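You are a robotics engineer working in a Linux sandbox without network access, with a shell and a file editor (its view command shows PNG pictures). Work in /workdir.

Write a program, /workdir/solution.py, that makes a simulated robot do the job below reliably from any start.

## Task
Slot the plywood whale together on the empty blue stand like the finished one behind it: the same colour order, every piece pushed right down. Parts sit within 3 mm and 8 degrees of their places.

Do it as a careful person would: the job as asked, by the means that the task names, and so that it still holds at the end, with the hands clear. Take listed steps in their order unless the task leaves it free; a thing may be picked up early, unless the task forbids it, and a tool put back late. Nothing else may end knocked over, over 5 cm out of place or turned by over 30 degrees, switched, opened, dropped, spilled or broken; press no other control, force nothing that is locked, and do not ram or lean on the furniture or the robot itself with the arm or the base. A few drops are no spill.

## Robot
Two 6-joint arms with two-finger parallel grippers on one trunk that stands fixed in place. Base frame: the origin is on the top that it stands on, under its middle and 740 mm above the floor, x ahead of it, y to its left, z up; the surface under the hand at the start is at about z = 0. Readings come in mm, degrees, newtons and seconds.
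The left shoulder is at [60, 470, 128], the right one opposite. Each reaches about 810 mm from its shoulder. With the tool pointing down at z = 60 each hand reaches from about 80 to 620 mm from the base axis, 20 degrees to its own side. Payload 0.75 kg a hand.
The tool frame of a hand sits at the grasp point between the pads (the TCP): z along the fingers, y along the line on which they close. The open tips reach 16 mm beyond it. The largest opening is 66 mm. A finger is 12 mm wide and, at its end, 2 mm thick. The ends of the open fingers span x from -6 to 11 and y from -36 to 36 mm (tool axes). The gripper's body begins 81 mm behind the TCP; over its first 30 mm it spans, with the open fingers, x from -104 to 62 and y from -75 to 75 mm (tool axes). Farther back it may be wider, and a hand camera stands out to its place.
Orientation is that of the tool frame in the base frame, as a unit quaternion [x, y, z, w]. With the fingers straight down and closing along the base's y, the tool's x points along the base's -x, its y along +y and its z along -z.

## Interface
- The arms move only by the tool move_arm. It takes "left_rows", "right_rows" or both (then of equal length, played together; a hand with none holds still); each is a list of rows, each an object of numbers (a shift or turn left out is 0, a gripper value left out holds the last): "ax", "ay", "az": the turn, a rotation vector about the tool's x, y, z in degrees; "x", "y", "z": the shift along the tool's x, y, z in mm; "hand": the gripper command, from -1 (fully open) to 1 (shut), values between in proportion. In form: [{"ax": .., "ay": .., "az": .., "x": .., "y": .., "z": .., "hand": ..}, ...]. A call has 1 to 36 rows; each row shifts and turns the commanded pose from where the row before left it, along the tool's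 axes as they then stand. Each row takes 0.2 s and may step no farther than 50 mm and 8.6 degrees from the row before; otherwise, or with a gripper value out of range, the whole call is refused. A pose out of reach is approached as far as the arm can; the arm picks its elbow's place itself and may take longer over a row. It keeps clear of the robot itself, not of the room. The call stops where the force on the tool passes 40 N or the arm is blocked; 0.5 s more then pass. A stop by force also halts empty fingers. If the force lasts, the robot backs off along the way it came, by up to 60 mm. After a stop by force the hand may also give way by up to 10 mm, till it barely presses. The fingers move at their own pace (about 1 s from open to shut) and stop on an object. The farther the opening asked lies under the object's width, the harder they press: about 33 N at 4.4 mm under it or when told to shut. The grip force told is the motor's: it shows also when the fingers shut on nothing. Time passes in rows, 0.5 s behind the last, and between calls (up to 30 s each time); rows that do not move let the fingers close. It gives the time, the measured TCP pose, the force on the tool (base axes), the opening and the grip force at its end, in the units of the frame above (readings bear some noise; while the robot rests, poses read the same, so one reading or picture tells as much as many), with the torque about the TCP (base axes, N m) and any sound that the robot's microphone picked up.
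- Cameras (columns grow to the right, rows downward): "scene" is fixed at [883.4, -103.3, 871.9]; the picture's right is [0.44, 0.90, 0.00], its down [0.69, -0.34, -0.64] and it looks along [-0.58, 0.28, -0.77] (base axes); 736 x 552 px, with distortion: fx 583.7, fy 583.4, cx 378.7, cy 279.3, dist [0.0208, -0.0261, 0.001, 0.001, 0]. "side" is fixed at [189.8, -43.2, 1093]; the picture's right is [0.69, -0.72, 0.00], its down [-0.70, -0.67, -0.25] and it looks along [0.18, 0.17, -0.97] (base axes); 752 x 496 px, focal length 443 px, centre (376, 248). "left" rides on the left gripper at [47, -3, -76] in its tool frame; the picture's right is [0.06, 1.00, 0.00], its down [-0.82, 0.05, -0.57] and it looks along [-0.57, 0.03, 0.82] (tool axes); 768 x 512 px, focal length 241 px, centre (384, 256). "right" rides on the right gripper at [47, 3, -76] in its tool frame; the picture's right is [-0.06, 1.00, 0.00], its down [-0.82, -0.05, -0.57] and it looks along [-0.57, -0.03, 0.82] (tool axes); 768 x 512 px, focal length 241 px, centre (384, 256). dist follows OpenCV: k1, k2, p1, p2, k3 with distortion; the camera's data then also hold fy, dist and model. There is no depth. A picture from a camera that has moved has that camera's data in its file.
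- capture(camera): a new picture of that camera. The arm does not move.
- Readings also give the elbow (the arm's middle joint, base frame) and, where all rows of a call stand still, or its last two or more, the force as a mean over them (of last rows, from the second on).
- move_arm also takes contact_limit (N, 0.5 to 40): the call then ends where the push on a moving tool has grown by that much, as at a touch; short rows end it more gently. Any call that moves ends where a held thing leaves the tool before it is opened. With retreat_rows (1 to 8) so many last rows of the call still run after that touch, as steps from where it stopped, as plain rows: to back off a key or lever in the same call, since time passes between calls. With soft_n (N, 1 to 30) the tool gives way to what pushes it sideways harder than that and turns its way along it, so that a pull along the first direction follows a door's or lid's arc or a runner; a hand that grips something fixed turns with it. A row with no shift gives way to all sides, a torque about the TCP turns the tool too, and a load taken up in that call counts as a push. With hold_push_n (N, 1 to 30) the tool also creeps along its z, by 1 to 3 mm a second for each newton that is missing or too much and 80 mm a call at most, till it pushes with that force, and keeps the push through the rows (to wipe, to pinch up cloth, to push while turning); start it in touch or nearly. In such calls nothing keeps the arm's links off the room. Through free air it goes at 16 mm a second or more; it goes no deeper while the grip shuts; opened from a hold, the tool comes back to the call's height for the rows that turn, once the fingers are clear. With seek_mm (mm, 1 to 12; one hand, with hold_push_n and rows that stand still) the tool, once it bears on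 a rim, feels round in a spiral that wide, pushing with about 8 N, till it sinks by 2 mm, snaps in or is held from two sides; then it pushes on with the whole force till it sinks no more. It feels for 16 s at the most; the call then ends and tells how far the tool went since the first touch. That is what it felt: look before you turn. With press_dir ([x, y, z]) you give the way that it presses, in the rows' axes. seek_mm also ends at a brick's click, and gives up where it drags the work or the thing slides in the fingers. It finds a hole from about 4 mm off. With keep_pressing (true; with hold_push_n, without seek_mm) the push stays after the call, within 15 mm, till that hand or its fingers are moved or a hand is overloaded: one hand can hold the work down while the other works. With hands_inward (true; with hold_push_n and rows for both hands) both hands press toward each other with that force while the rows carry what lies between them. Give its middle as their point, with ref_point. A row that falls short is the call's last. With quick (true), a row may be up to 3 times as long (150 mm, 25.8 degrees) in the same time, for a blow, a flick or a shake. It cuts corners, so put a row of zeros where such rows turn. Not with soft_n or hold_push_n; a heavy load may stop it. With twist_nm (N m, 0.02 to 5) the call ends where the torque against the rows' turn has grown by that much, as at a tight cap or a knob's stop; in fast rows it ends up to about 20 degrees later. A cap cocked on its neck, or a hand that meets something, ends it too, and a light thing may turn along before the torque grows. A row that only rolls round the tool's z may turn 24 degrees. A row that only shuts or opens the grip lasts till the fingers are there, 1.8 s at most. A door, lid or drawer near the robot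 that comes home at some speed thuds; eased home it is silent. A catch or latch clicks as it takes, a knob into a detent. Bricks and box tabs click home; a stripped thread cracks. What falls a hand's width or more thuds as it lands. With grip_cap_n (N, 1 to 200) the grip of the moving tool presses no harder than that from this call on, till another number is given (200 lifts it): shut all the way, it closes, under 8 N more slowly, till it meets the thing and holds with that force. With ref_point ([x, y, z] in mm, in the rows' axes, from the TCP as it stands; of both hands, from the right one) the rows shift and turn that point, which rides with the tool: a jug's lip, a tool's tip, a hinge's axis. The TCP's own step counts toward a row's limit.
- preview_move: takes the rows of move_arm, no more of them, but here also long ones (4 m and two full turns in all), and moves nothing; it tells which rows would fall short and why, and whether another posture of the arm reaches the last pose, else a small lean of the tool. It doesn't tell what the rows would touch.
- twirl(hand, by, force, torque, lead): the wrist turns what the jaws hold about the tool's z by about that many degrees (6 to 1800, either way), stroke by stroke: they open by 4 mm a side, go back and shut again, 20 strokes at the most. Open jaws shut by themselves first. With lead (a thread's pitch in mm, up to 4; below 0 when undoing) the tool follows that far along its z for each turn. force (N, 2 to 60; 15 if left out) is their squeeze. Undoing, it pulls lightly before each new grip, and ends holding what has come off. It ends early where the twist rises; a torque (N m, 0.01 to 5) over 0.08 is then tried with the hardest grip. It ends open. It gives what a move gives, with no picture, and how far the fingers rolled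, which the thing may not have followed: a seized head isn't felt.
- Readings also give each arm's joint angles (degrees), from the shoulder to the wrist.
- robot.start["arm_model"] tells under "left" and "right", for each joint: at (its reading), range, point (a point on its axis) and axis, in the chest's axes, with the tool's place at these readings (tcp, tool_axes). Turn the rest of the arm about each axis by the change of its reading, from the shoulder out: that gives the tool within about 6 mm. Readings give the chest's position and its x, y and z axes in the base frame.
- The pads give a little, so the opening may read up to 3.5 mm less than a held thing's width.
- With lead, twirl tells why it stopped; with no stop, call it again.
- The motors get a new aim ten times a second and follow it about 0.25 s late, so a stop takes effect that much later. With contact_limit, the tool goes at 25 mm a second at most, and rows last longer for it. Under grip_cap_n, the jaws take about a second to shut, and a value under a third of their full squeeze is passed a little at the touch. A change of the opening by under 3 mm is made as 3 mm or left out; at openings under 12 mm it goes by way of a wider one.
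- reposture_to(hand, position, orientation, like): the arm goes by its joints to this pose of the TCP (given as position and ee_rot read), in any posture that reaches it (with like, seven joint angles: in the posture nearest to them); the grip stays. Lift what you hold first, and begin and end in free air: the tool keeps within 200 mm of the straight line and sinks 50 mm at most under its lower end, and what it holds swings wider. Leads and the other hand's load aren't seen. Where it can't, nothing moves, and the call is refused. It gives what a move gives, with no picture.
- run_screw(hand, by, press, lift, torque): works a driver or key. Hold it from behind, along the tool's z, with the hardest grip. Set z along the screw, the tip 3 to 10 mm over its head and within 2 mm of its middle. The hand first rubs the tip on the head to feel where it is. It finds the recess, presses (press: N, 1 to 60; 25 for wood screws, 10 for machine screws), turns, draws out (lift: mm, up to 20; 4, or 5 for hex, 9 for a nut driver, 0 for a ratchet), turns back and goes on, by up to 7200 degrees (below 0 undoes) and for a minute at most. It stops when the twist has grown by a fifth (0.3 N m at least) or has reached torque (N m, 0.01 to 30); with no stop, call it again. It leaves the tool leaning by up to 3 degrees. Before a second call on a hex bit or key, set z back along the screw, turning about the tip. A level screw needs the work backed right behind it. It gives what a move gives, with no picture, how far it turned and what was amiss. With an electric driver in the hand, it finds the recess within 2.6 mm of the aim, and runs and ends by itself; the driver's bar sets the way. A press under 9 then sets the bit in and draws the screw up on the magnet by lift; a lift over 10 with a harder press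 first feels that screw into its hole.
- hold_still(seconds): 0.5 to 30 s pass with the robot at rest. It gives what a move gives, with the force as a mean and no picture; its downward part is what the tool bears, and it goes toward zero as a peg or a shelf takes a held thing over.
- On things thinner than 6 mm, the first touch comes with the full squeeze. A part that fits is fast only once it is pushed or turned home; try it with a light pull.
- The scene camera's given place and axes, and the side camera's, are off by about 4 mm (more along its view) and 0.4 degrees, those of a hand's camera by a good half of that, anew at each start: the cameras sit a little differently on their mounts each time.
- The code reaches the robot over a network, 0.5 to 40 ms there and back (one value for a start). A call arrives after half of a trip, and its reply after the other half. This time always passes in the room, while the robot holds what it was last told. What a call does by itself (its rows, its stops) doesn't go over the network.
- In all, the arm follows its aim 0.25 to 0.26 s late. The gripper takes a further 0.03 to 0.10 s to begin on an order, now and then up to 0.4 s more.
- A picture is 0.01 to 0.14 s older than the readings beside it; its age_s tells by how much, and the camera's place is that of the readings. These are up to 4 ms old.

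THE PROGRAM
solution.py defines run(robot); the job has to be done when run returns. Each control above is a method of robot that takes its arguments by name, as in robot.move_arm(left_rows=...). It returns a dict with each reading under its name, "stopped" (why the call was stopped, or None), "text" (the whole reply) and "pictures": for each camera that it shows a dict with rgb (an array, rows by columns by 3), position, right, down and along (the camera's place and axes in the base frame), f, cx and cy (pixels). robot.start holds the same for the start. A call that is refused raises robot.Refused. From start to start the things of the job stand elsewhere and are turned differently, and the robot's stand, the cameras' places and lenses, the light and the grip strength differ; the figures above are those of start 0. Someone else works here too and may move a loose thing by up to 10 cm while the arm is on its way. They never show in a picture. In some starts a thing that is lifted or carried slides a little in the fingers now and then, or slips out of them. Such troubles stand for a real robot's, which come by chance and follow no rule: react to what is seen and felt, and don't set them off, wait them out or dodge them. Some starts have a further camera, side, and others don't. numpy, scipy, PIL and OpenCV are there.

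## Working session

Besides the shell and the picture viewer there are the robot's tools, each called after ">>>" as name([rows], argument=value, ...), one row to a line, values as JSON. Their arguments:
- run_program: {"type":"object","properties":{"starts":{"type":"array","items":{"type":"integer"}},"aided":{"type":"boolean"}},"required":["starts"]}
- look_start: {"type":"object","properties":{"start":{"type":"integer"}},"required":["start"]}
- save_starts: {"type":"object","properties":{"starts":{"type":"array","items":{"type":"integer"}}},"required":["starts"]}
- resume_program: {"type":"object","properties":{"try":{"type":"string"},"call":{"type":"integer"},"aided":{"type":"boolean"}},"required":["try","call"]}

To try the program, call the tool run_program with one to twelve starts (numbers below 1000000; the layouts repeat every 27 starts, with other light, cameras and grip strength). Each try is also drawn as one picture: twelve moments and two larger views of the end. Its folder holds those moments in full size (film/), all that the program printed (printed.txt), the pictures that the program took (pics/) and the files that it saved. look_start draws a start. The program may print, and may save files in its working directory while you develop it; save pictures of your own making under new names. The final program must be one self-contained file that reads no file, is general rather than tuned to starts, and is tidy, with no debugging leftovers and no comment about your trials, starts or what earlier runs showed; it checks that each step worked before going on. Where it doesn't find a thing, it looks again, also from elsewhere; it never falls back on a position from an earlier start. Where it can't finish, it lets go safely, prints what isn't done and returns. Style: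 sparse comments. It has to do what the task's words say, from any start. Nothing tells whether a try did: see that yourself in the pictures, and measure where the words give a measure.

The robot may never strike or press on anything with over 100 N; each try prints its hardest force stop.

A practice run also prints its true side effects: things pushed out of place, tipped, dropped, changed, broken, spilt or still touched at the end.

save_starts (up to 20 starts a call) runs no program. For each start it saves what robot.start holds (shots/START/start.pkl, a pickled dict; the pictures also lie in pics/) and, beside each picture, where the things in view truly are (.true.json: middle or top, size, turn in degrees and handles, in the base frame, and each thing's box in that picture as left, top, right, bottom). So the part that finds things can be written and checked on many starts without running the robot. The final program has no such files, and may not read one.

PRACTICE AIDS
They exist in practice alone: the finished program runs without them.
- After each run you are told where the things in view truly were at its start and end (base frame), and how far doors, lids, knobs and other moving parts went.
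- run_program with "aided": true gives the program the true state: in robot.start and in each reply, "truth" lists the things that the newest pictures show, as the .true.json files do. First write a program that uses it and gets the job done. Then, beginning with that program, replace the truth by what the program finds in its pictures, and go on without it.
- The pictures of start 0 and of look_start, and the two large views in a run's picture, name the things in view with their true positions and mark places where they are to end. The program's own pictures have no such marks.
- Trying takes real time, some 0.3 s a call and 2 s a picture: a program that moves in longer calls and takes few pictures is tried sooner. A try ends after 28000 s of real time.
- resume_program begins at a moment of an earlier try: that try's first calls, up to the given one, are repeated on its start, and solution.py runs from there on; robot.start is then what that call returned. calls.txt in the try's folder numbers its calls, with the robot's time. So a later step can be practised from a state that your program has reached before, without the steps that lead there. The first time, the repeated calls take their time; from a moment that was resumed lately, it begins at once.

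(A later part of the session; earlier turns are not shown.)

View /workdir/dev/a.png

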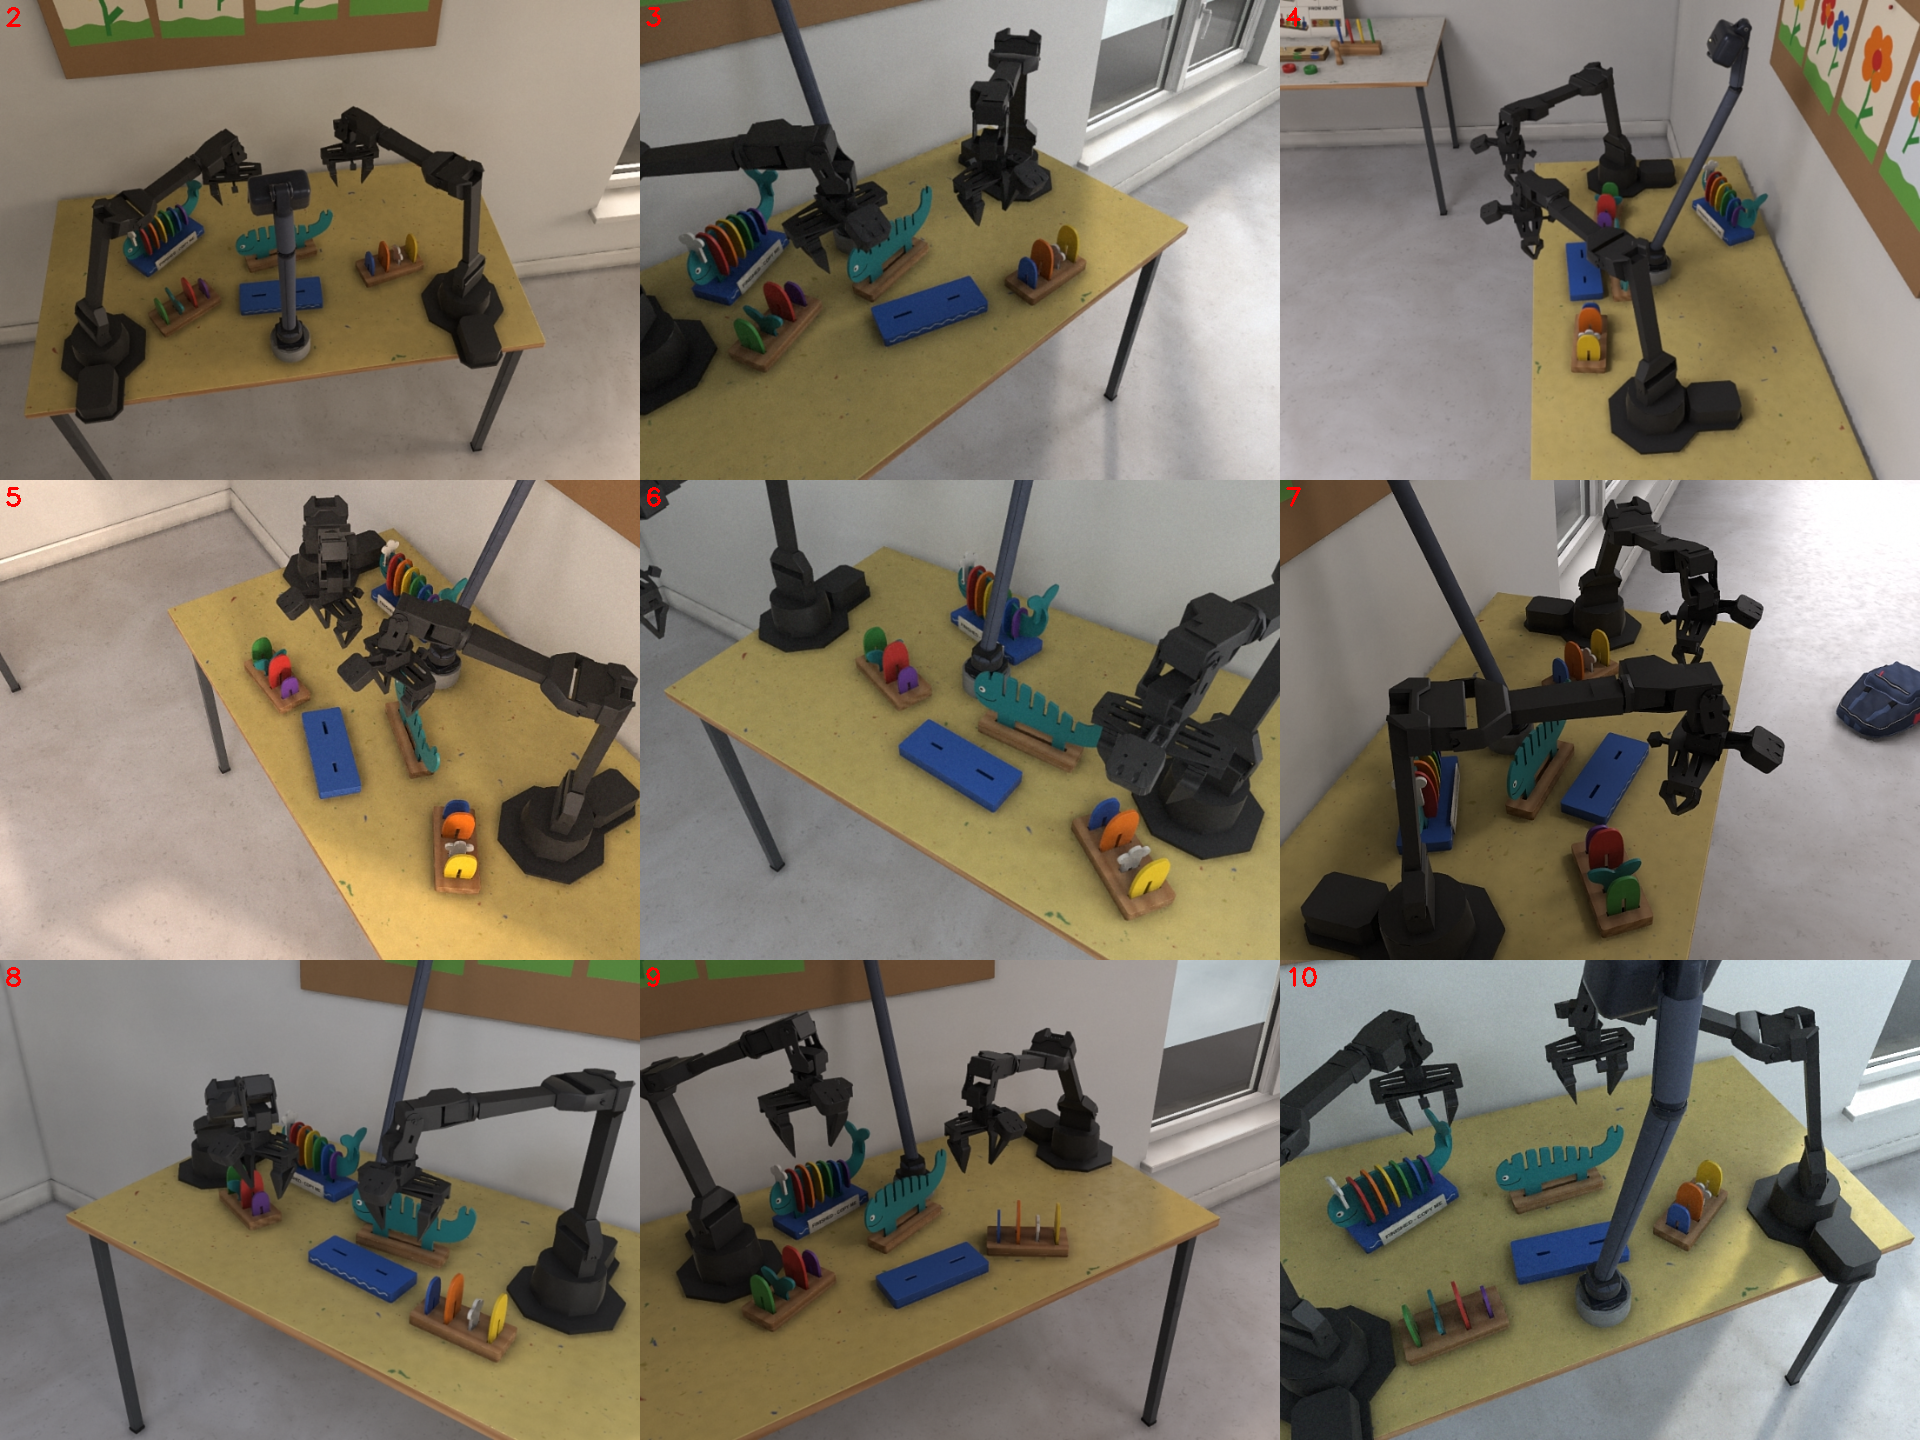

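View /workdir/dev/b.png

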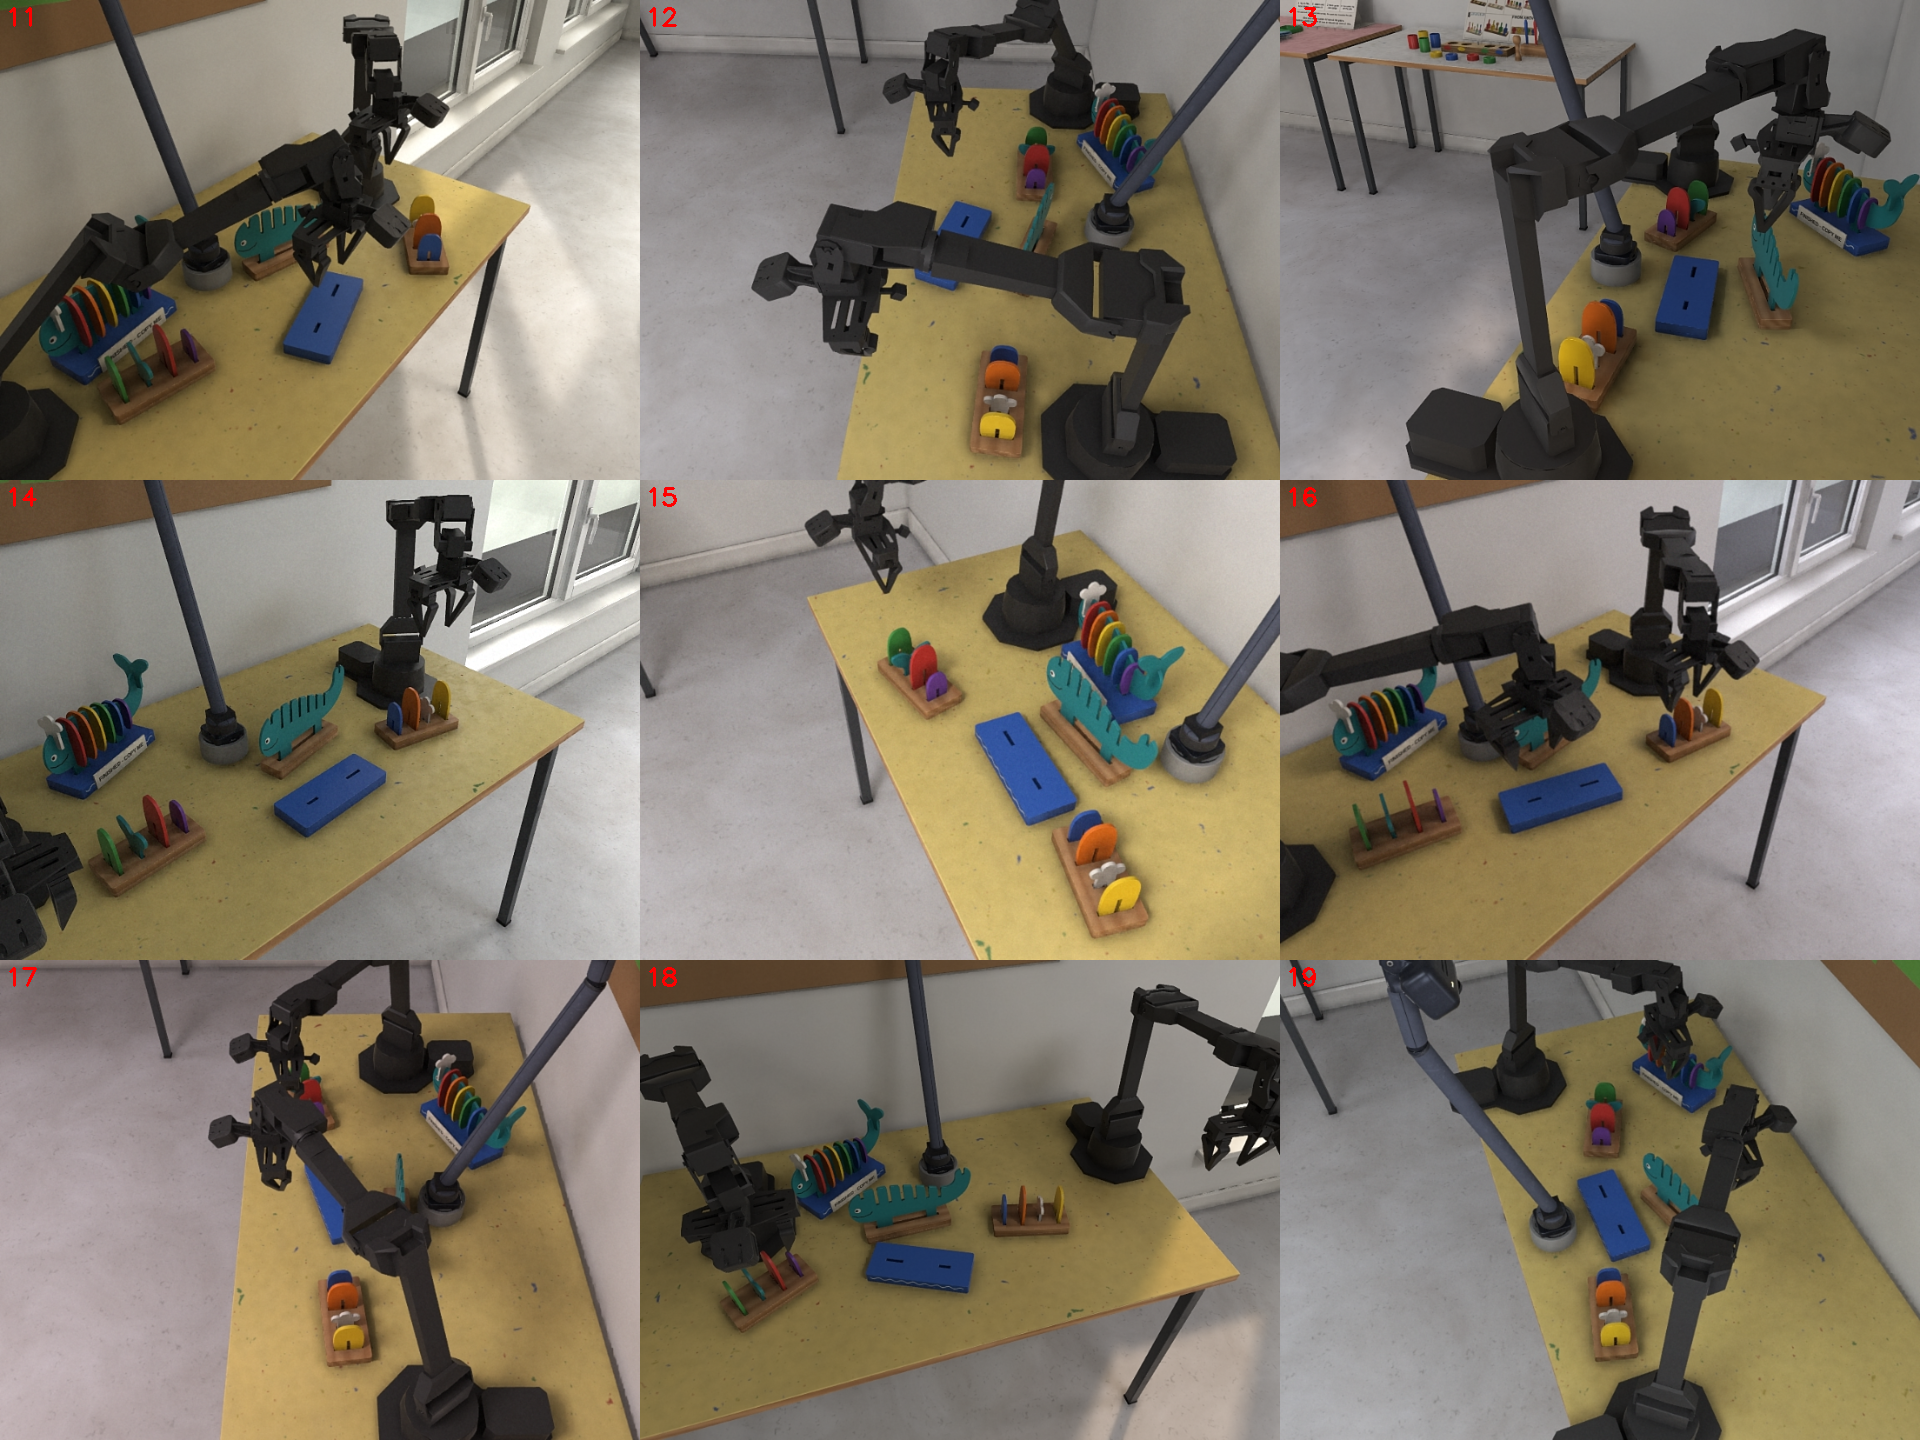

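View /workdir/dev/c.png

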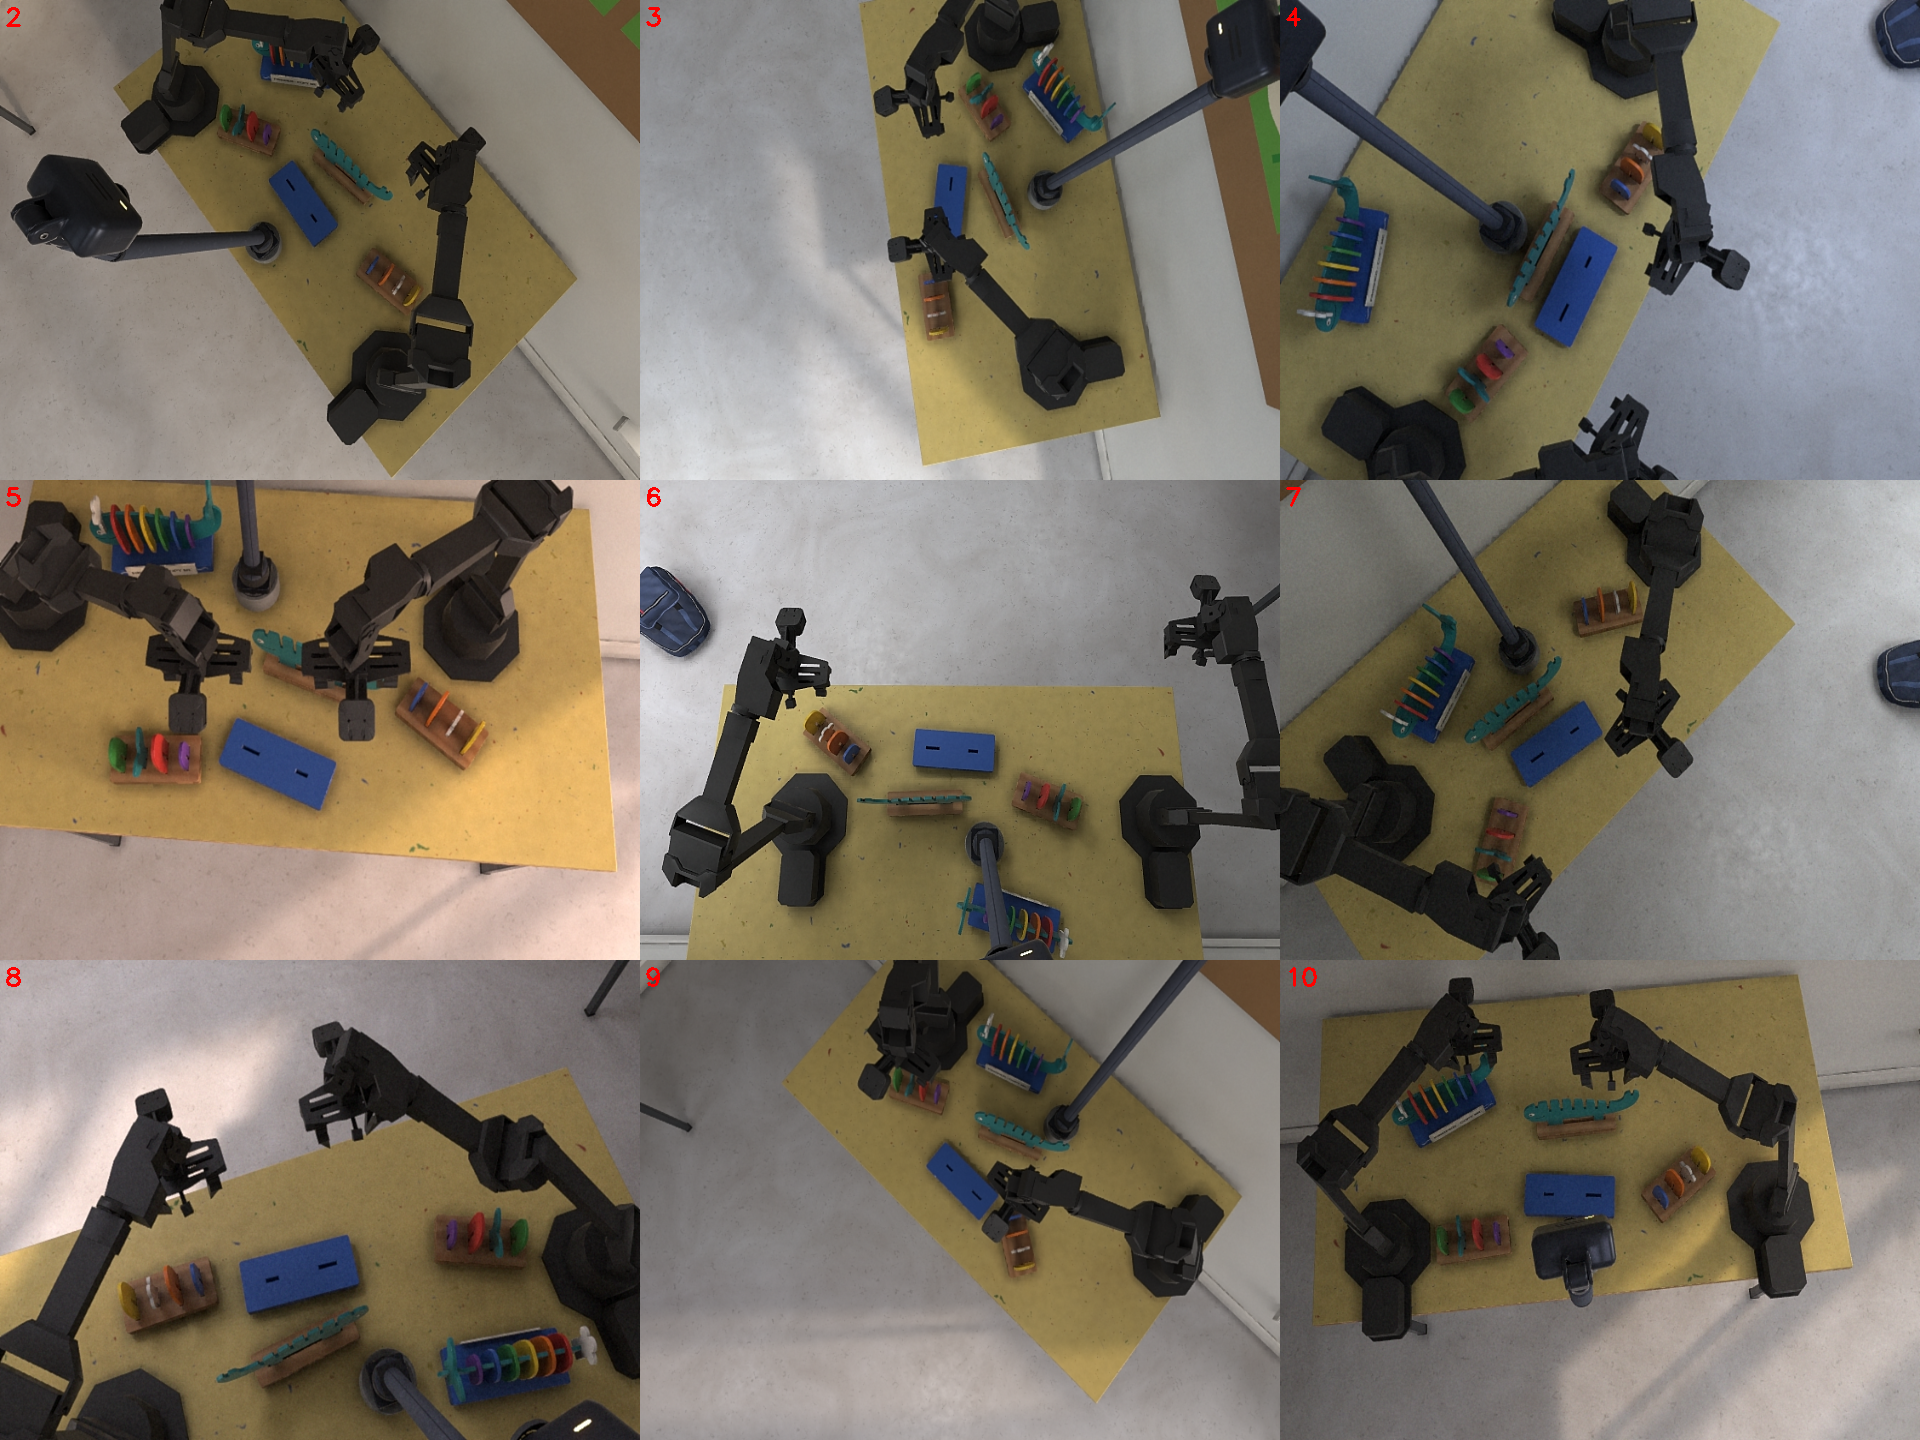

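```bash
cd /workdir; cat > solution.py <<'E'
import numpy as np, pickle, time
from scipy.spatial.transform import Rotation as Rot

def pose(r,h):
    return np.array(r[h+'_position']), Rot.from_quat(r[h+'_ee_rot'])
def show(tag,r,h):
    p,R=pose(r,h)
    print(tag,'t',r['clock'],p,np.round((R*Rot.from_quat([0,1,0,0]).inv()).as_rotvec(degrees=True),2),r[h+'_ft_force'],r[h+'_finger_gap'],r[h+'_joint angles'],r['stopped'],list(r.get('pictures',{})),round(time.time()%1000,2))
def run(robot):
    print([a for a in dir(robot) if not a.startswith('_')])
    h='left'
    show('start',robot.start,h)
    print(robot.start.get('truth'))
    for i in range(3):
        r=robot.move_arm(left_rows=[{}]); show('zero',r,h)
    print(r['text']); print({k:type(v) for k,v in r.items()})
    for d in [dict(x=20),dict(x=-20),dict(y=20),dict(y=-20),dict(z=20),dict(z=-20)]:
        r=robot.move_arm(left_rows=[d]); show(str(d),r,h)
    for ax in 'xyz':
      for s in (1,-1):
        for i in range(6):
            r=robot.move_arm(left_rows=[{ax:s*1.0}]); show(ax+str(s),r,h)
    r=robot.hold_still(seconds=2); show('hold',r,h)
    r=robot.capture(camera='left'); print(r['text']); print(r.keys())
    r=robot.preview_move(left_rows=[dict(x=-500)]); print(r)
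    for g in (0,0.5,0.7,0.8,1,-1):
        r=robot.move_arm(left_rows=[dict(hand=g)]); show('g'+str(g),r,h)
        r=robot.capture(camera='left')
E
```

```text
(no output)
```

>>> run_program(starts=[0], aided=true)

```text
start 0: the program ran to its end; ended at 43 s after 60 calls; force stops 0; side effects: none; picture: runs/004_start0/film.png
truly, at the start (base frame, mm): blue whale stand middle [260.0, 80.0, 12.0], turned 89.0 degrees; whale body middle [137.0, 146.0, 78.0], turned 71.0 degrees; red whale rib middle [351.0, -196.0, 61.0], turned 56.0 degrees; orange whale rib middle [292.0, 304.0, 60.0], turned 59.0 degrees; yellow whale rib middle [335.0, 376.0, 58.0], turned 59.0 degrees; green whale rib middle [304.0, -265.0, 54.0], turned 56.0 degrees; blue whale rib middle [270.0, 268.0, 48.0], turned 59.0 degrees; purple whale rib middle [375.0, -161.0, 43.0], turned 56.0 degrees; whale tail middle [327.0, -230.0, 43.0], turned 56.0 degrees; whale spout middle [313.0, 340.0, 43.0], turned 59.0 degrees; grooved block middle [339.0, -213.0, 11.0], turned 56.0 degrees; grooved block middle [302.0, 322.0, 11.0], turned 59.0 degrees; grooved rail middle [132.0, 131.0, 11.0], turned 71.0 degrees; finished whale model middle [52.0, -210.0, 92.0], turned 124.0 degrees
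truly, at the end (base frame, mm): blue whale stand middle [260.0, 80.0, 12.0], turned 89.0 degrees; whale body middle [137.0, 146.0, 78.0], turned 71.0 degrees; red whale rib middle [351.0, -196.0, 61.0], turned 56.0 degrees; orange whale rib middle [292.0, 304.0, 60.0], turned 59.0 degrees; yellow whale rib middle [335.0, 376.0, 58.0], turned 59.0 degrees; green whale rib middle [304.0, -265.0, 54.0], turned 56.0 degrees; blue whale rib middle [270.0, 268.0, 48.0], turned 59.0 degrees; purple whale rib middle [375.0, -161.0, 43.0], turned 56.0 degrees; whale tail middle [327.0, -230.0, 43.0], turned 56.0 degrees; whale spout middle [313.0, 340.0, 43.0], turned 59.0 degrees; grooved block middle [339.0, -213.0, 11.0], turned 56.0 degrees; grooved block middle [302.0, 322.0, 11.0], turned 59.0 degrees; grooved rail middle [132.0, 131.0, 11.0], turned 71.0 degrees; finished whale model middle [52.0, -210.0, 92.0], turned 124.0 degrees
: 0, 'foot_top_z': [8.0, 147.0]}, {'name': 'red whale rib', 'centre': [351.0, -196.0, 61.0], 'size': [6.0, 58.0, 106.0], 'yaw': 56.0, 'tilt': 0, 'foot_top_z': [8.0, 114.0]}, {'name': 'orange whale rib', 'centre': [292.0, 304.0, 60.0], 'size': [6.0, 58.0, 104.0], 'yaw': 59.0, 'tilt': 0, 'foot_top_z': [8.0, 113.0]}, {'name': 'yellow whale rib', 'centre': [335.0, 376.0, 58.0], 'size': [6.0, 56.0, 99.0], 'yaw': 59.0, 'tilt': 0, 'foot_top_z': [8.0, 107.0]}, {'name': 'green whale rib', 'centre': [304.0, -265.0, 54.0], 'size': [6.0, 53.0, 91.0], 'yaw': 56.0, 'tilt': 0, 'foot_top_z': [8.0, 99.0]}, {'name': 'blue whale rib', 'centre': [270.0, 268.0, 48.0], 'size': [6.0, 49.0, 81.0], 'yaw': 59.0, 'tilt': 0, 'foot_top_z': [8.0, 89.0]}, {'name': 'purple whale rib', 'centre': [375.0, -161.0, 43.0], 'size': [6.0, 44.0, 70.0], 'yaw': 56.0, 'tilt': 0, 'foot_top_z':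 [8.0, 78.0]}, {'name': 'whale tail', 'centre': [327.0, -230.0, 43.0], 'size': [6.0, 87.0, 71.0], 'yaw': 56.0, 'tilt': 0, 'foot_top_z': [8.0, 79.0]}, {'name': 'whale spout', 'centre': [313.0, 340.0, 43.0], 'size': [6.0, 54.0, 71.0], 'yaw': 59.0, 'tilt': 0, 'foot_top_z': [8.0, 79.0]}, {'name': 'grooved block', 'centre': [339.0, -213.0, 11.0], 'size': [176.0, 84.0, 22.0], 'yaw': 56.0, 'tilt': 0, 'foot_top_z': [0.0, 22.0]}, {'name': 'grooved block', 'centre': [302.0, 322.0, 11.0], 'size': [176.0, 84.0, 22.0], 'yaw': 59.0, 'tilt': 0, 'foot_top_z': [0.0, 22.0]}, {'name': 'grooved rail', 'centre': [132.0, 131.0, 11.0], 'size': [200.0, 56.0, 22.0], 'yaw': 71.0, 'tilt': 0, 'foot_top_z': [0.0, 22.0]}, {'name': 'finished whale model', 'centre': [52.0, -210.0, 92.0], 'size': [278.0, 93.0, 183.0], 'yaw': 124.0, 'tilt': 0, 'foot_top_z': [0.0, 183.0]}], 'pictures': {}}
g0 t 37.3 [321.1 267.9 286.1] [0.46 0.46 0.  ] [-0.5, 0.1, -0.7] 33.0 [37.8, -4.1, 0.0, 83.7, -0.1, 101.2, 37.7] None [] 327.17
g0.5 t 38.3 [321.3 268.2 286.2] [0.57 0.46 0.  ] [-2.2, 1.7, -2.7] 16.0 [37.8, -4.1, 0.0, 83.7, -0.2, 101.2, 37.7] None [] 328.75
g0.7 t 39.1 [321.2 268.  286.3] [0.46 0.57 0.  ] [-1.1, 0.6, -1.3] 9.9 [37.7, -4.1, 0.0, 83.7, 0.0, 101.2, 37.7] None [] 329.95
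g0.8 t 40.3 [321.5 268.2 286.4] [0.46 0.46 0.  ] [-0.8, 1.1, -2.2] 7.4 [37.7, -4.1, 0.0, 83.7, -0.1, 101.2, 37.7] None [] 331.43
g1 t 41.3 [321.8 268.4 286.6] [0.57 0.34 0.11] [-1.2, 1.2, -1.3] 0.0 [37.7, -4.1, 0.0, 83.7, -0.2, 101.2, 37.7] None [] 332.78
g-1 t 42.9 [320.7 268.7 287. ] [0.69 0.57 0.  ] [-3.6, 3.0, -4.8] 65.9 [37.7, -4.1, 0.0, 83.5, -0.1, 101.5, 37.7] None [] 334.31
```

```bash
cd /workdir; ls -R runs/004_start0 | head -50; cut -c1-400 runs/004_start0/printed.txt; head -8 runs/004_start0/calls.txt
```

```text
runs/004_start0:
calls.txt
film
film.png
pics
printed.txt
solution.py

runs/004_start0/film:
00_0s.png
01_5s.png
02_11s.png
03_11s.png
04_16s.png
05_21s.png
06_26s.png
07_31s.png
08_37s.png
09_37s.png
10_43s.png
11_43s.png

runs/004_start0/pics:
000_left.json
000_left.png
000_right.json
000_right.png
000_scene.json
000_scene.png
000_side.json
000_side.png
053_left.json
053_left.png
057_left.json
057_left.png
059_left.json
059_left.png
061_left.json
061_left.png
063_left.json
063_left.png
065_left.json
065_left.png
068_left.json
068_left.png
['Refused', 'start']
start t 0.0 [321.2 267.7 287.8] [ 0.57  0.57 -0.11] [-0.4, 0.8, 0.2] 65.9 [37.8, -3.9, 0.0, 83.1, 0.0, 101.6, 37.6] None ['scene', 'right', 'left', 'side'] 299.52
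[{'name': 'blue whale stand', 'centre': [260.0, 80.0, 12.0], 'size': [220.0, 90.0, 24.0], 'yaw': 89.0, 'tilt': 0, 'foot_top_z': [0.0, 24.0]}, {'name': 'whale body', 'centre': [137.0, 146.0, 78.0], 'size': [278.0, 6.0, 139.0], 'yaw': 71.0, 'tilt': 0, 'foot_top_z': [8.0, 147.0]}, {'name': 'red whale rib', 'centre': [351.0, -196.0, 61.0], 'size': [6.0, 58.0, 106.0], 'yaw': 56.0, 'tilt': 0, 'foot_top_
zero t 0.8 [321.5 267.9 287.7] [ 0.57  0.57 -0.11] [-0.3, 0.3, 0.3] 65.9 [37.8, -3.9, 0.0, 83.1, -0.1, 101.6, 37.6] None [] 300.19
zero t 1.5 [321.5 267.9 287.7] [ 0.57  0.57 -0.11] [0.4, -0.9, -0.4] 65.9 [37.8, -3.9, 0.0, 83.1, -0.1, 101.6, 37.6] None [] 300.78
zero t 2.3 [321.6 267.9 287.7] [ 0.57  0.46 -0.11] [0.8, 0.1, 1.0] 65.9 [37.8, -3.9, 0.0, 83.1, -0.1, 101.6, 37.6] None [] 301.23
clock: 2.3
left_position: [321.6, 267.9, 287.7]
left_ee_rot: [0.001, 1.0, 0.005, -0.004]
left_ft_force: [0.8, 0.1, 1.0]
left_mean force: [0.4, 0.17, 0.35]
left_ft_torque: [-0.01, 0.06, -0.01]
left_finger_gap: 65.9
left_grasp_force: 0.1
left_joint angles: [37.8, -3.9, 0.0, 83.1, -0.1, 101.6, 37.6]
left_elbow: [91.1, 445.9, 430.9]
right_position: [351.0, -36.1, 214.7]
right_ee_rot: [-0.002, 1.0, -0.005, -0.004]
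right_ft_force: [-1.5, -2.1, -1.7]
right_mean force: [-1.67, -2.29, -1.44]
right_ft_torque: [-0.06, -0.05, 0.01]
right_finger_gap: 65.9
right_grasp_force: 0.0
right_joint angles: [56.1, 41.1, 0.0, 29.5, 0.1, 110.2, 55.9]
right_elbow: [195.1, -269.1, 315.0]
left joints allow a turn about the tool's z of: [210.0, -130.0]
chest position: [-0.1, -0.1, 128.0]
chest axes: [[1.0, 0.0, 0.0], [0.0, 1.0, 0.0], [0.0, 0.0, 1.0]]
{'stopped': <class 'NoneType'>, 'text': <class 'str'>, 'clock': <class 'float'>, 'left_position': <class 'list'>, 'left_ee_rot': <class 'list'>, 'left_ft_force': <class 'list'>, 'left_mean force': <class 'list'>, 'left_ft_torque': <class 'list'>, 'left_finger_gap': <class 'float'>, 'left_grasp_force': <class 'float'>, 'left_joint angles': <class 'list'>, 'left_elbow': <class 'list'>, 'right_positi
{'x': 20} t 3.0 [304.3 266.4 286.6] [ 0.92  0.8  -0.11] [5.2, -4.5, 4.0] 65.9 [39.9, -6.1, 0.0, 85.9, -0.2, 101.5, 39.7] None [] 301.58
{'x': -20} t 3.7 [318.4 269.5 286.5] [0.8  0.69 0.  ] [-3.7, 4.1, -3.2] 65.9 [37.9, -4.6, 0.0, 84.1, -0.2, 101.5, 37.8] None [] 302.08
{'y': 20} t 4.7 [323.4 285.8 284.7] [0.92 0.92 0.  ] [6.1, -5.0, 4.1] 65.9 [35.1, -5.5, 0.0, 85.5, -0.2, 101.3, 35.0] None [] 302.81
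{'y': -20} t 5.4 [319.9 269.5 286.5] [ 0.57  0.46 -0.11] [-5.3, 3.1, -5.1] 65.9 [37.8, -4.5, 0.0, 84.0, -0.2, 101.2, 37.6] None [] 303.35
{'z': 20} t 6.2 [322.  267.7 267.6] [ 0.69  0.57 -0.11] [3.1, -3.6, 3.8] 65.9 [37.8, -4.4, 0.0, 87.6, -0.2, 97.7, 37.6] None [] 304.27
{'z': -20} t 6.9 [320.7 269.  285.5] [ 0.57  0.46 -0.11] [-4.9, 4.1, -5.3] 65.9 [37.8, -4.4, 0.0, 84.1, -0.2, 101.0, 37.6] None [] 304.84
x1 t 7.6 [320.4 268.7 286.8] [0.57 0.46 0.  ] [-2.0, 1.9, -1.1] 65.9 [37.8, -4.4, 0.0, 83.8, -0.2, 101.2, 37.7] None [] 305.2
x1 t 8.4 [319.9 268.8 286.8] [0.57 0.46 0.  ] [-3.9, 3.6, -4.1] 65.9 [37.8, -4.4, 0.0, 83.8, -0.2, 101.3, 37.7] None [] 305.59
x1 t 9.1 [319.7 268.5 286.9] [ 0.57  0.46 -0.11] [0.8, -0.1, -0.9] 65.9 [37.9, -4.4, 0.0, 83.8, -0.2, 101.4, 37.8] None [] 305.93
x1 t 9.9 [318.5 266.8 286.9] [ 0.57  0.46 -0.11] [2.5, -1.4, -0.4] 65.9 [38.3, -4.4, 0.0, 83.8, -0.2, 101.4, 38.1] None [] 306.39
x1 t 10.6 [318.4 266.8 287. ] [ 0.69  0.46 -0.11] [2.4, -2.2, 1.7] 65.9 [38.3, -4.4, 0.0, 83.8, -0.2, 101.4, 38.1] None [] 306.9
x1 t 11.3 [318.3 266.9 286.9] [ 0.69  0.46 -0.11] [4.7, -3.6, 3.4] 65.9 [38.3, -4.4, 0.0, 83.8, -0.2, 101.4, 38.1] None [] 307.88
x-1 t 12.1 [318.3 266.9 286.9] [ 0.69  0.46 -0.11] [4.4, -3.1, 2.5] 65.9 [38.3, -4.4, 0.0, 83.8, -0.2, 101.4, 38.1] None [] 308.38
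x-1 t 12.8 [318.2 267.  286.9] [ 0.69  0.46 -0.11] [0.5, -0.5, -0.7] 65.9 [38.3, -4.4, 0.0, 83.8, -0.2, 101.4, 38.1] None [] 308.87
x-1 t 13.6 [318.2 267.  286.9] [ 0.69  0.46 -0.11] [-2.7, 0.8, -3.4] 65.9 [38.3, -4.4, 0.0, 83.8, -0.2, 101.4, 38.1] None [] 309.34
x-1 t 14.3 [318.2 267.  287. ] [ 0.69  0.46 -0.11] [-1.1, -0.1, -1.5] 65.9 [38.3, -4.4, 0.0, 83.8, -0.2, 101.4, 38.1] None [] 309.81
x-1 t 15.0 [318.3 267.1 287. ] [ 0.69  0.46 -0.11] [-1.3, 1.5, -0.9] 65.9 [38.2, -4.4, 0.0, 83.8, -0.2, 101.4, 38.1] None [] 310.3
x-1 t 15.8 [319.5 268.1 287.7] [ 0.57  0.46 -0.11] [-4.9, 3.5, -5.7] 65.9 [38.0, -4.4, 0.0, 83.7, -0.2, 101.4, 37.8] None [] 310.77
y1 t 16.5 [319.6 268.1 287.8] [ 0.57  0.46 -0.11] [-5.3, 2.4, -3.7] 65.9 [38.0, -4.4, 0.0, 83.6, -0.2, 101.4, 37.8] None [] 311.57
y1 t 17.3 [320.2 269.7 288. ] [0.69 0.46 0.  ] [-4.5, 3.2, -4.9] 65.9 [37.7, -4.4, 0.0, 83.6, -0.2, 101.6, 37.6] None [] 312.17
y1 t 18.0 [320.2 269.7 288.1] [0.69 0.46 0.  ] [-0.8, -0.2, -0.4] 65.9 [37.7, -4.4, 0.0, 83.6, -0.2, 101.6, 37.6] None [] 312.78
y1 t 18.7 [321.  270.5 288. ] [0.69 0.46 0.  ] [0.8, -1.2, 1.2] 65.9 [37.5, -4.4, 0.0, 83.6, -0.2, 101.6, 37.4] None [] 313.38
y1 t 19.5 [321.6 271.5 288.1] [0.69 0.46 0.  ] [0.2, -0.2, 0.8] 65.9 [37.3, -4.4, 0.0, 83.6, -0.2, 101.6, 37.2] None [] 313.97
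y1 t 20.2 [322.2 272.  288. ] [0.69 0.46 0.  ] [1.8, -2.2, 2.7] 65.9 [37.2, -4.4, 0.0, 83.6, -0.2, 101.6, 37.1] None [] 314.57
y-1 t 21.0 [322.4 271.9 287.9] [0.57 0.46 0.  ] [1.9, -1.9, 3.4] 65.9 [37.2, -4.4, 0.0, 83.6, -0.2, 101.5, 37.1] None [] 315.18
y-1 t 21.7 [322.4 271.9 287.9] [0.57 0.46 0.  ] [2.1, -2.6, 4.4] 65.9 [37.2, -4.4, 0.0, 83.6, -0.2, 101.5, 37.1] None [] 315.99
y-1 t 22.4 [322.2 271.7 287.8] [0.57 0.46 0.  ] [-2.2, 1.1, -0.9] 65.9 [37.2, -4.4, 0.0, 83.7, -0.2, 101.5, 37.1] None [] 316.42
y-1 t 23.2 [322.1 271.4 287.9] [0.57 0.46 0.  ] [-1.7, 0.8, -0.6] 65.9 [37.3, -4.4, 0.0, 83.6, -0.2, 101.5, 37.1] None [] 316.88
y-1 t 23.9 [321.3 270.7 288. ] [0.57 0.46 0.  ] [-4.2, 3.3, -3.4] 65.9 [37.5, -4.4, 0.0, 83.6, -0.2, 101.5, 37.3] None [] 317.37
y-1 t 24.7 [321.  268.9 287.4] [0.57 0.46 0.  ] [-4.7, 4.8, -4.7] 65.9 [37.7, -4.2, 0.0, 83.5, -0.2, 101.5, 37.6] None [] 317.76
z1 t 25.4 [321.1 268.8 287.4] [0.57 0.46 0.  ] [-1.5, 1.0, 0.4] 65.9 [37.7, -4.2, 0.0, 83.5, -0.2, 101.5, 37.6] None [] 318.13
z1 t 26.1 [321.7 268.4 287.8] [0.46 0.34 0.  ] [0.4, 0.4, 1.9] 65.9 [37.7, -4.2, 0.0, 83.5, -0.2, 101.3, 37.6] None [] 318.58
z1 t 26.9 [322.2 268.1 287. ] [0.46 0.23 0.  ] [2.5, -1.1, 4.2] 65.9 [37.8, -4.2, 0.0, 83.6, -0.2, 101.1, 37.6] None [] 319.43
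z1 t 27.6 [321.8 268.  285.5] [0.46 0.34 0.  ] [2.0, -2.2, 3.6] 65.9 [37.8, -4.2, 0.0, 83.8, -0.2, 101.0, 37.6] None [] 319.83
z1 t 28.4 [322.4 267.8 284.8] [0.46 0.23 0.  ] [2.2, -1.2, 3.7] 65.9 [37.8, -4.2, 0.0, 84.0, -0.2, 100.7, 37.7] None [] 320.17
z1 t 29.1 [322.1 267.7 283.5] [0.46 0.34 0.  ] [3.2, -1.5, 3.5] 65.9 [37.8, -4.2, 0.0, 84.2, -0.2, 100.6, 37.7] None [] 320.66
z-1 t 29.8 [322.1 267.7 283.3] [0.57 0.34 0.  ] [2.7, -2.0, 2.7] 65.9 [37.8, -4.2, 0.0, 84.2, -0.2, 100.6, 37.7] None [] 321.1
z-1 t 30.6 [322.  267.7 283.3] [0.57 0.34 0.  ] [0.8, -0.2, 0.4] 65.9 [37.8, -4.2, 0.0, 84.2, -0.2, 100.6, 37.7] None [] 321.53
z-1 t 31.3 [321.2 267.9 283.7] [0.69 0.46 0.  ] [-3.0, 2.8, -3.4] 65.9 [37.8, -4.2, 0.0, 84.2, -0.2, 100.7, 37.7] None [] 321.99
z-1 t 32.1 [320.8 268.3 283.8] [0.8  0.57 0.  ] [-3.8, 2.8, -5.4] 65.9 [37.8, -4.2, 0.0, 84.2, -0.2, 100.9, 37.7] None [] 322.92
z-1 t 32.8 [321.  268.3 285.3] [0.69 0.46 0.  ] [-3.5, 3.9, -4.2] 65.9 [37.8, -4.2, 0.0, 83.9, -0.2, 101.2, 37.7] None [] 323.5
z-1 t 33.5 [321.1 268.3 285.5] [0.69 0.46 0.  ] [-4.6, 2.7, -4.4] 65.9 [37.8, -4.2, 0.0, 83.8, -0.2, 101.2, 37.7] None [] 324.0
hold t 36.1 [321.2 268.2 285.8] [0.69 0.46 0.  ] [-3.3, 4.2, -3.2] 65.9 [37.8, -4.1, 0.0, 83.7, -0.2, 101.2, 37.7] None [] 325.33
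taken
dict_keys(['stopped', 'text', 'taken', 'truth', 'pictures'])
{'stopped': None, 'text': 'left hand would fall short: row 1 (row 1: joint 5 at its end (1 is at the shoulder); short by 321.0 mm and 0.0 degrees; no clear posture reaches the last pose from here)', 'left hand would fall short': 'row 1 (row 1: joint 5 at its end (1 is at the shoulder); short by 321.0 mm and 0.0 degrees; no clear posture reaches the last pose from here)', 'truth': [{'name': 'blue w
g0 t 37.3 [321.1 267.9 286.1] [0.46 0.46 0.  ] [-0.5, 0.1, -0.7] 33.0 [37.8, -4.1, 0.0, 83.7, -0.1, 101.2, 37.7] None [] 327.17
g0.5 t 38.3 [321.3 268.2 286.2] [0.57 0.46 0.  ] [-2.2, 1.7, -2.7] 16.0 [37.8, -4.1, 0.0, 83.7, -0.2, 101.2, 37.7] None [] 328.75
g0.7 t 39.1 [321.2 268.  286.3] [0.46 0.57 0.  ] [-1.1, 0.6, -1.3] 9.9 [37.7, -4.1, 0.0, 83.7, 0.0, 101.2, 37.7] None [] 329.95
g0.8 t 40.3 [321.5 268.2 286.4] [0.46 0.46 0.  ] [-0.8, 1.1, -2.2] 7.4 [37.7, -4.1, 0.0, 83.7, -0.1, 101.2, 37.7] None [] 331.43
g1 t 41.3 [321.8 268.4 286.6] [0.57 0.34 0.11] [-1.2, 1.2, -1.3] 0.0 [37.7, -4.1, 0.0, 83.7, -0.2, 101.2, 37.7] None [] 332.78
g-1 t 42.9 [320.7 268.7 287. ] [0.69 0.57 0.  ] [-3.6, 3.0, -4.8] 65.9 [37.7, -4.1, 0.0, 83.5, -0.1, 101.5, 37.7] None [] 334.31
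1 0.8 s move_arm
2 1.5 s move_arm
3 2.3 s move_arm
4 3.0 s move_arm
5 3.7 s move_arm
6 4.7 s move_arm
7 5.4 s move_arm
8 6.2 s move_arm
```

View /workdir/runs/004_start0/film.png

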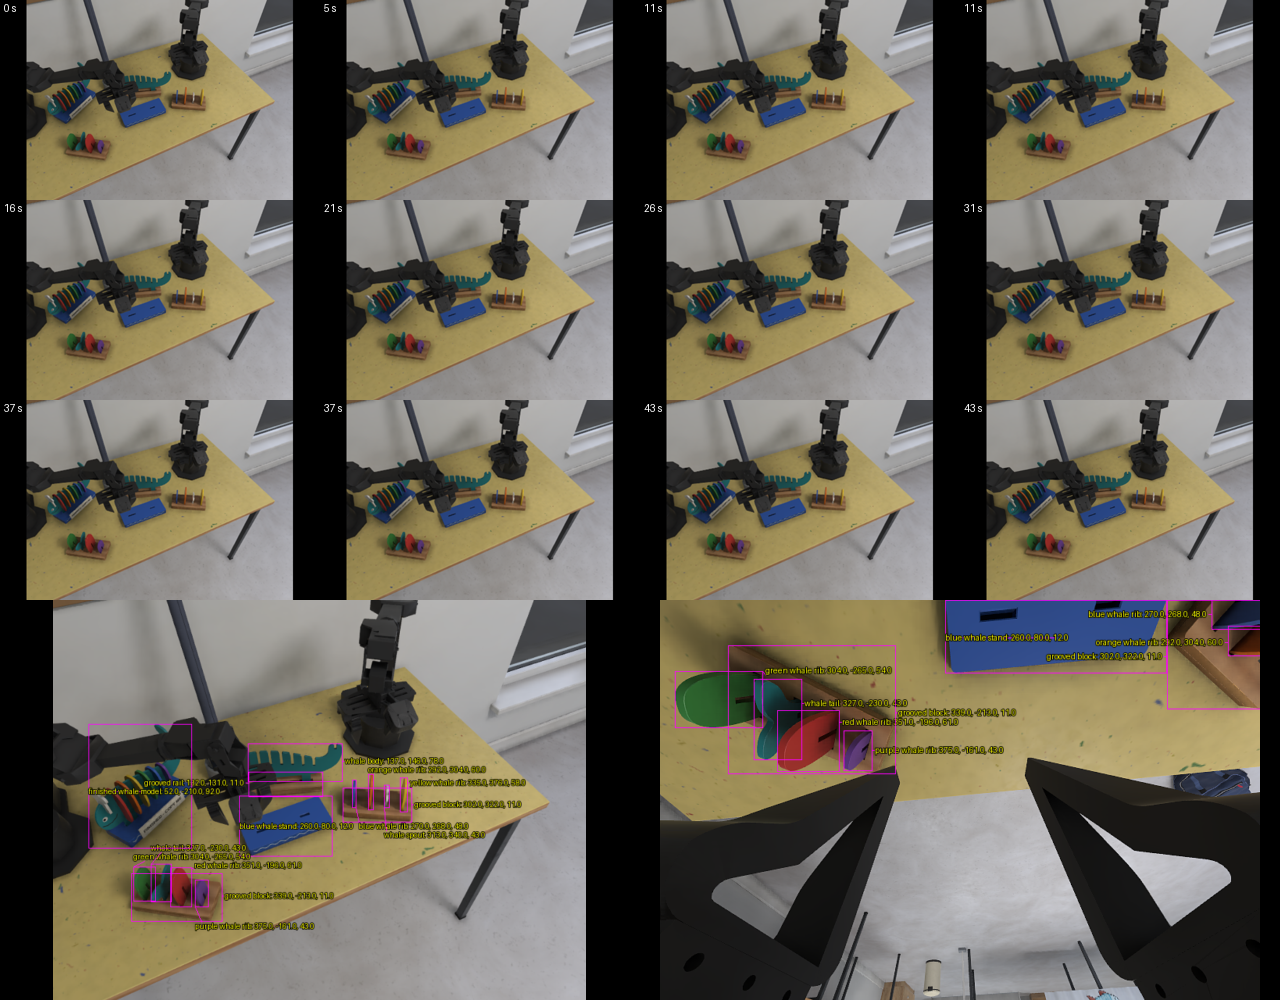

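```bash
cd /workdir; cat > dev/mont.py <<'E'
import sys,cv2,numpy as np,os
# mont.py out cols scale [crop x0,y0,x1,y1] files
out=sys.argv[1]; cols=int(sys.argv[2]); sc=float(sys.argv[3]); fs=sys.argv[4:]
crop=None
if ',' in fs[0]: crop=list(map(int,fs[0].split(','))); fs=fs[1:]
ims=[]
for f in fs:
    im=cv2.imread(f)
    if crop: im=im[crop[1]:crop[3],crop[0]:crop[2]]
    im=cv2.resize(im,None,fx=sc,fy=sc,interpolation=cv2.INTER_CUBIC if sc>1 else cv2.INTER_AREA)
    cv2.putText(im,os.path.basename(f)[:-4],(4,16),0,0.55,(0,0,255),2); ims.append(im)
H=max(i.shape[0] for i in ims);W=max(i.shape[1] for i in ims)
ims=[cv2.copyMakeBorder(i,0,H-i.shape[0],0,W-i.shape[1],0) for i in ims]
while len(ims)%cols: ims.append(ims[0]*0)
cv2.imwrite(out,np.vstack([np.hstack(ims[i:i+cols]) for i in range(0,len(ims),cols)]))
E
python3 dev/mont.py dev/a.png 2 1 runs/004_start0/pics/{057,061,065,068}_left.png; cat runs/004_start0/pics/068_left.json
```

```text
{"position": [275.1, 264.8, 362.2], "right": [-0.0598, 0.9981, 0.0137], "down": [0.8231, 0.0415, 0.5665], "along": [0.5648, 0.0451, -0.824], "f": 240.7, "cx": 384.0, "cy": 256.0, "age_s": 0.113}
```

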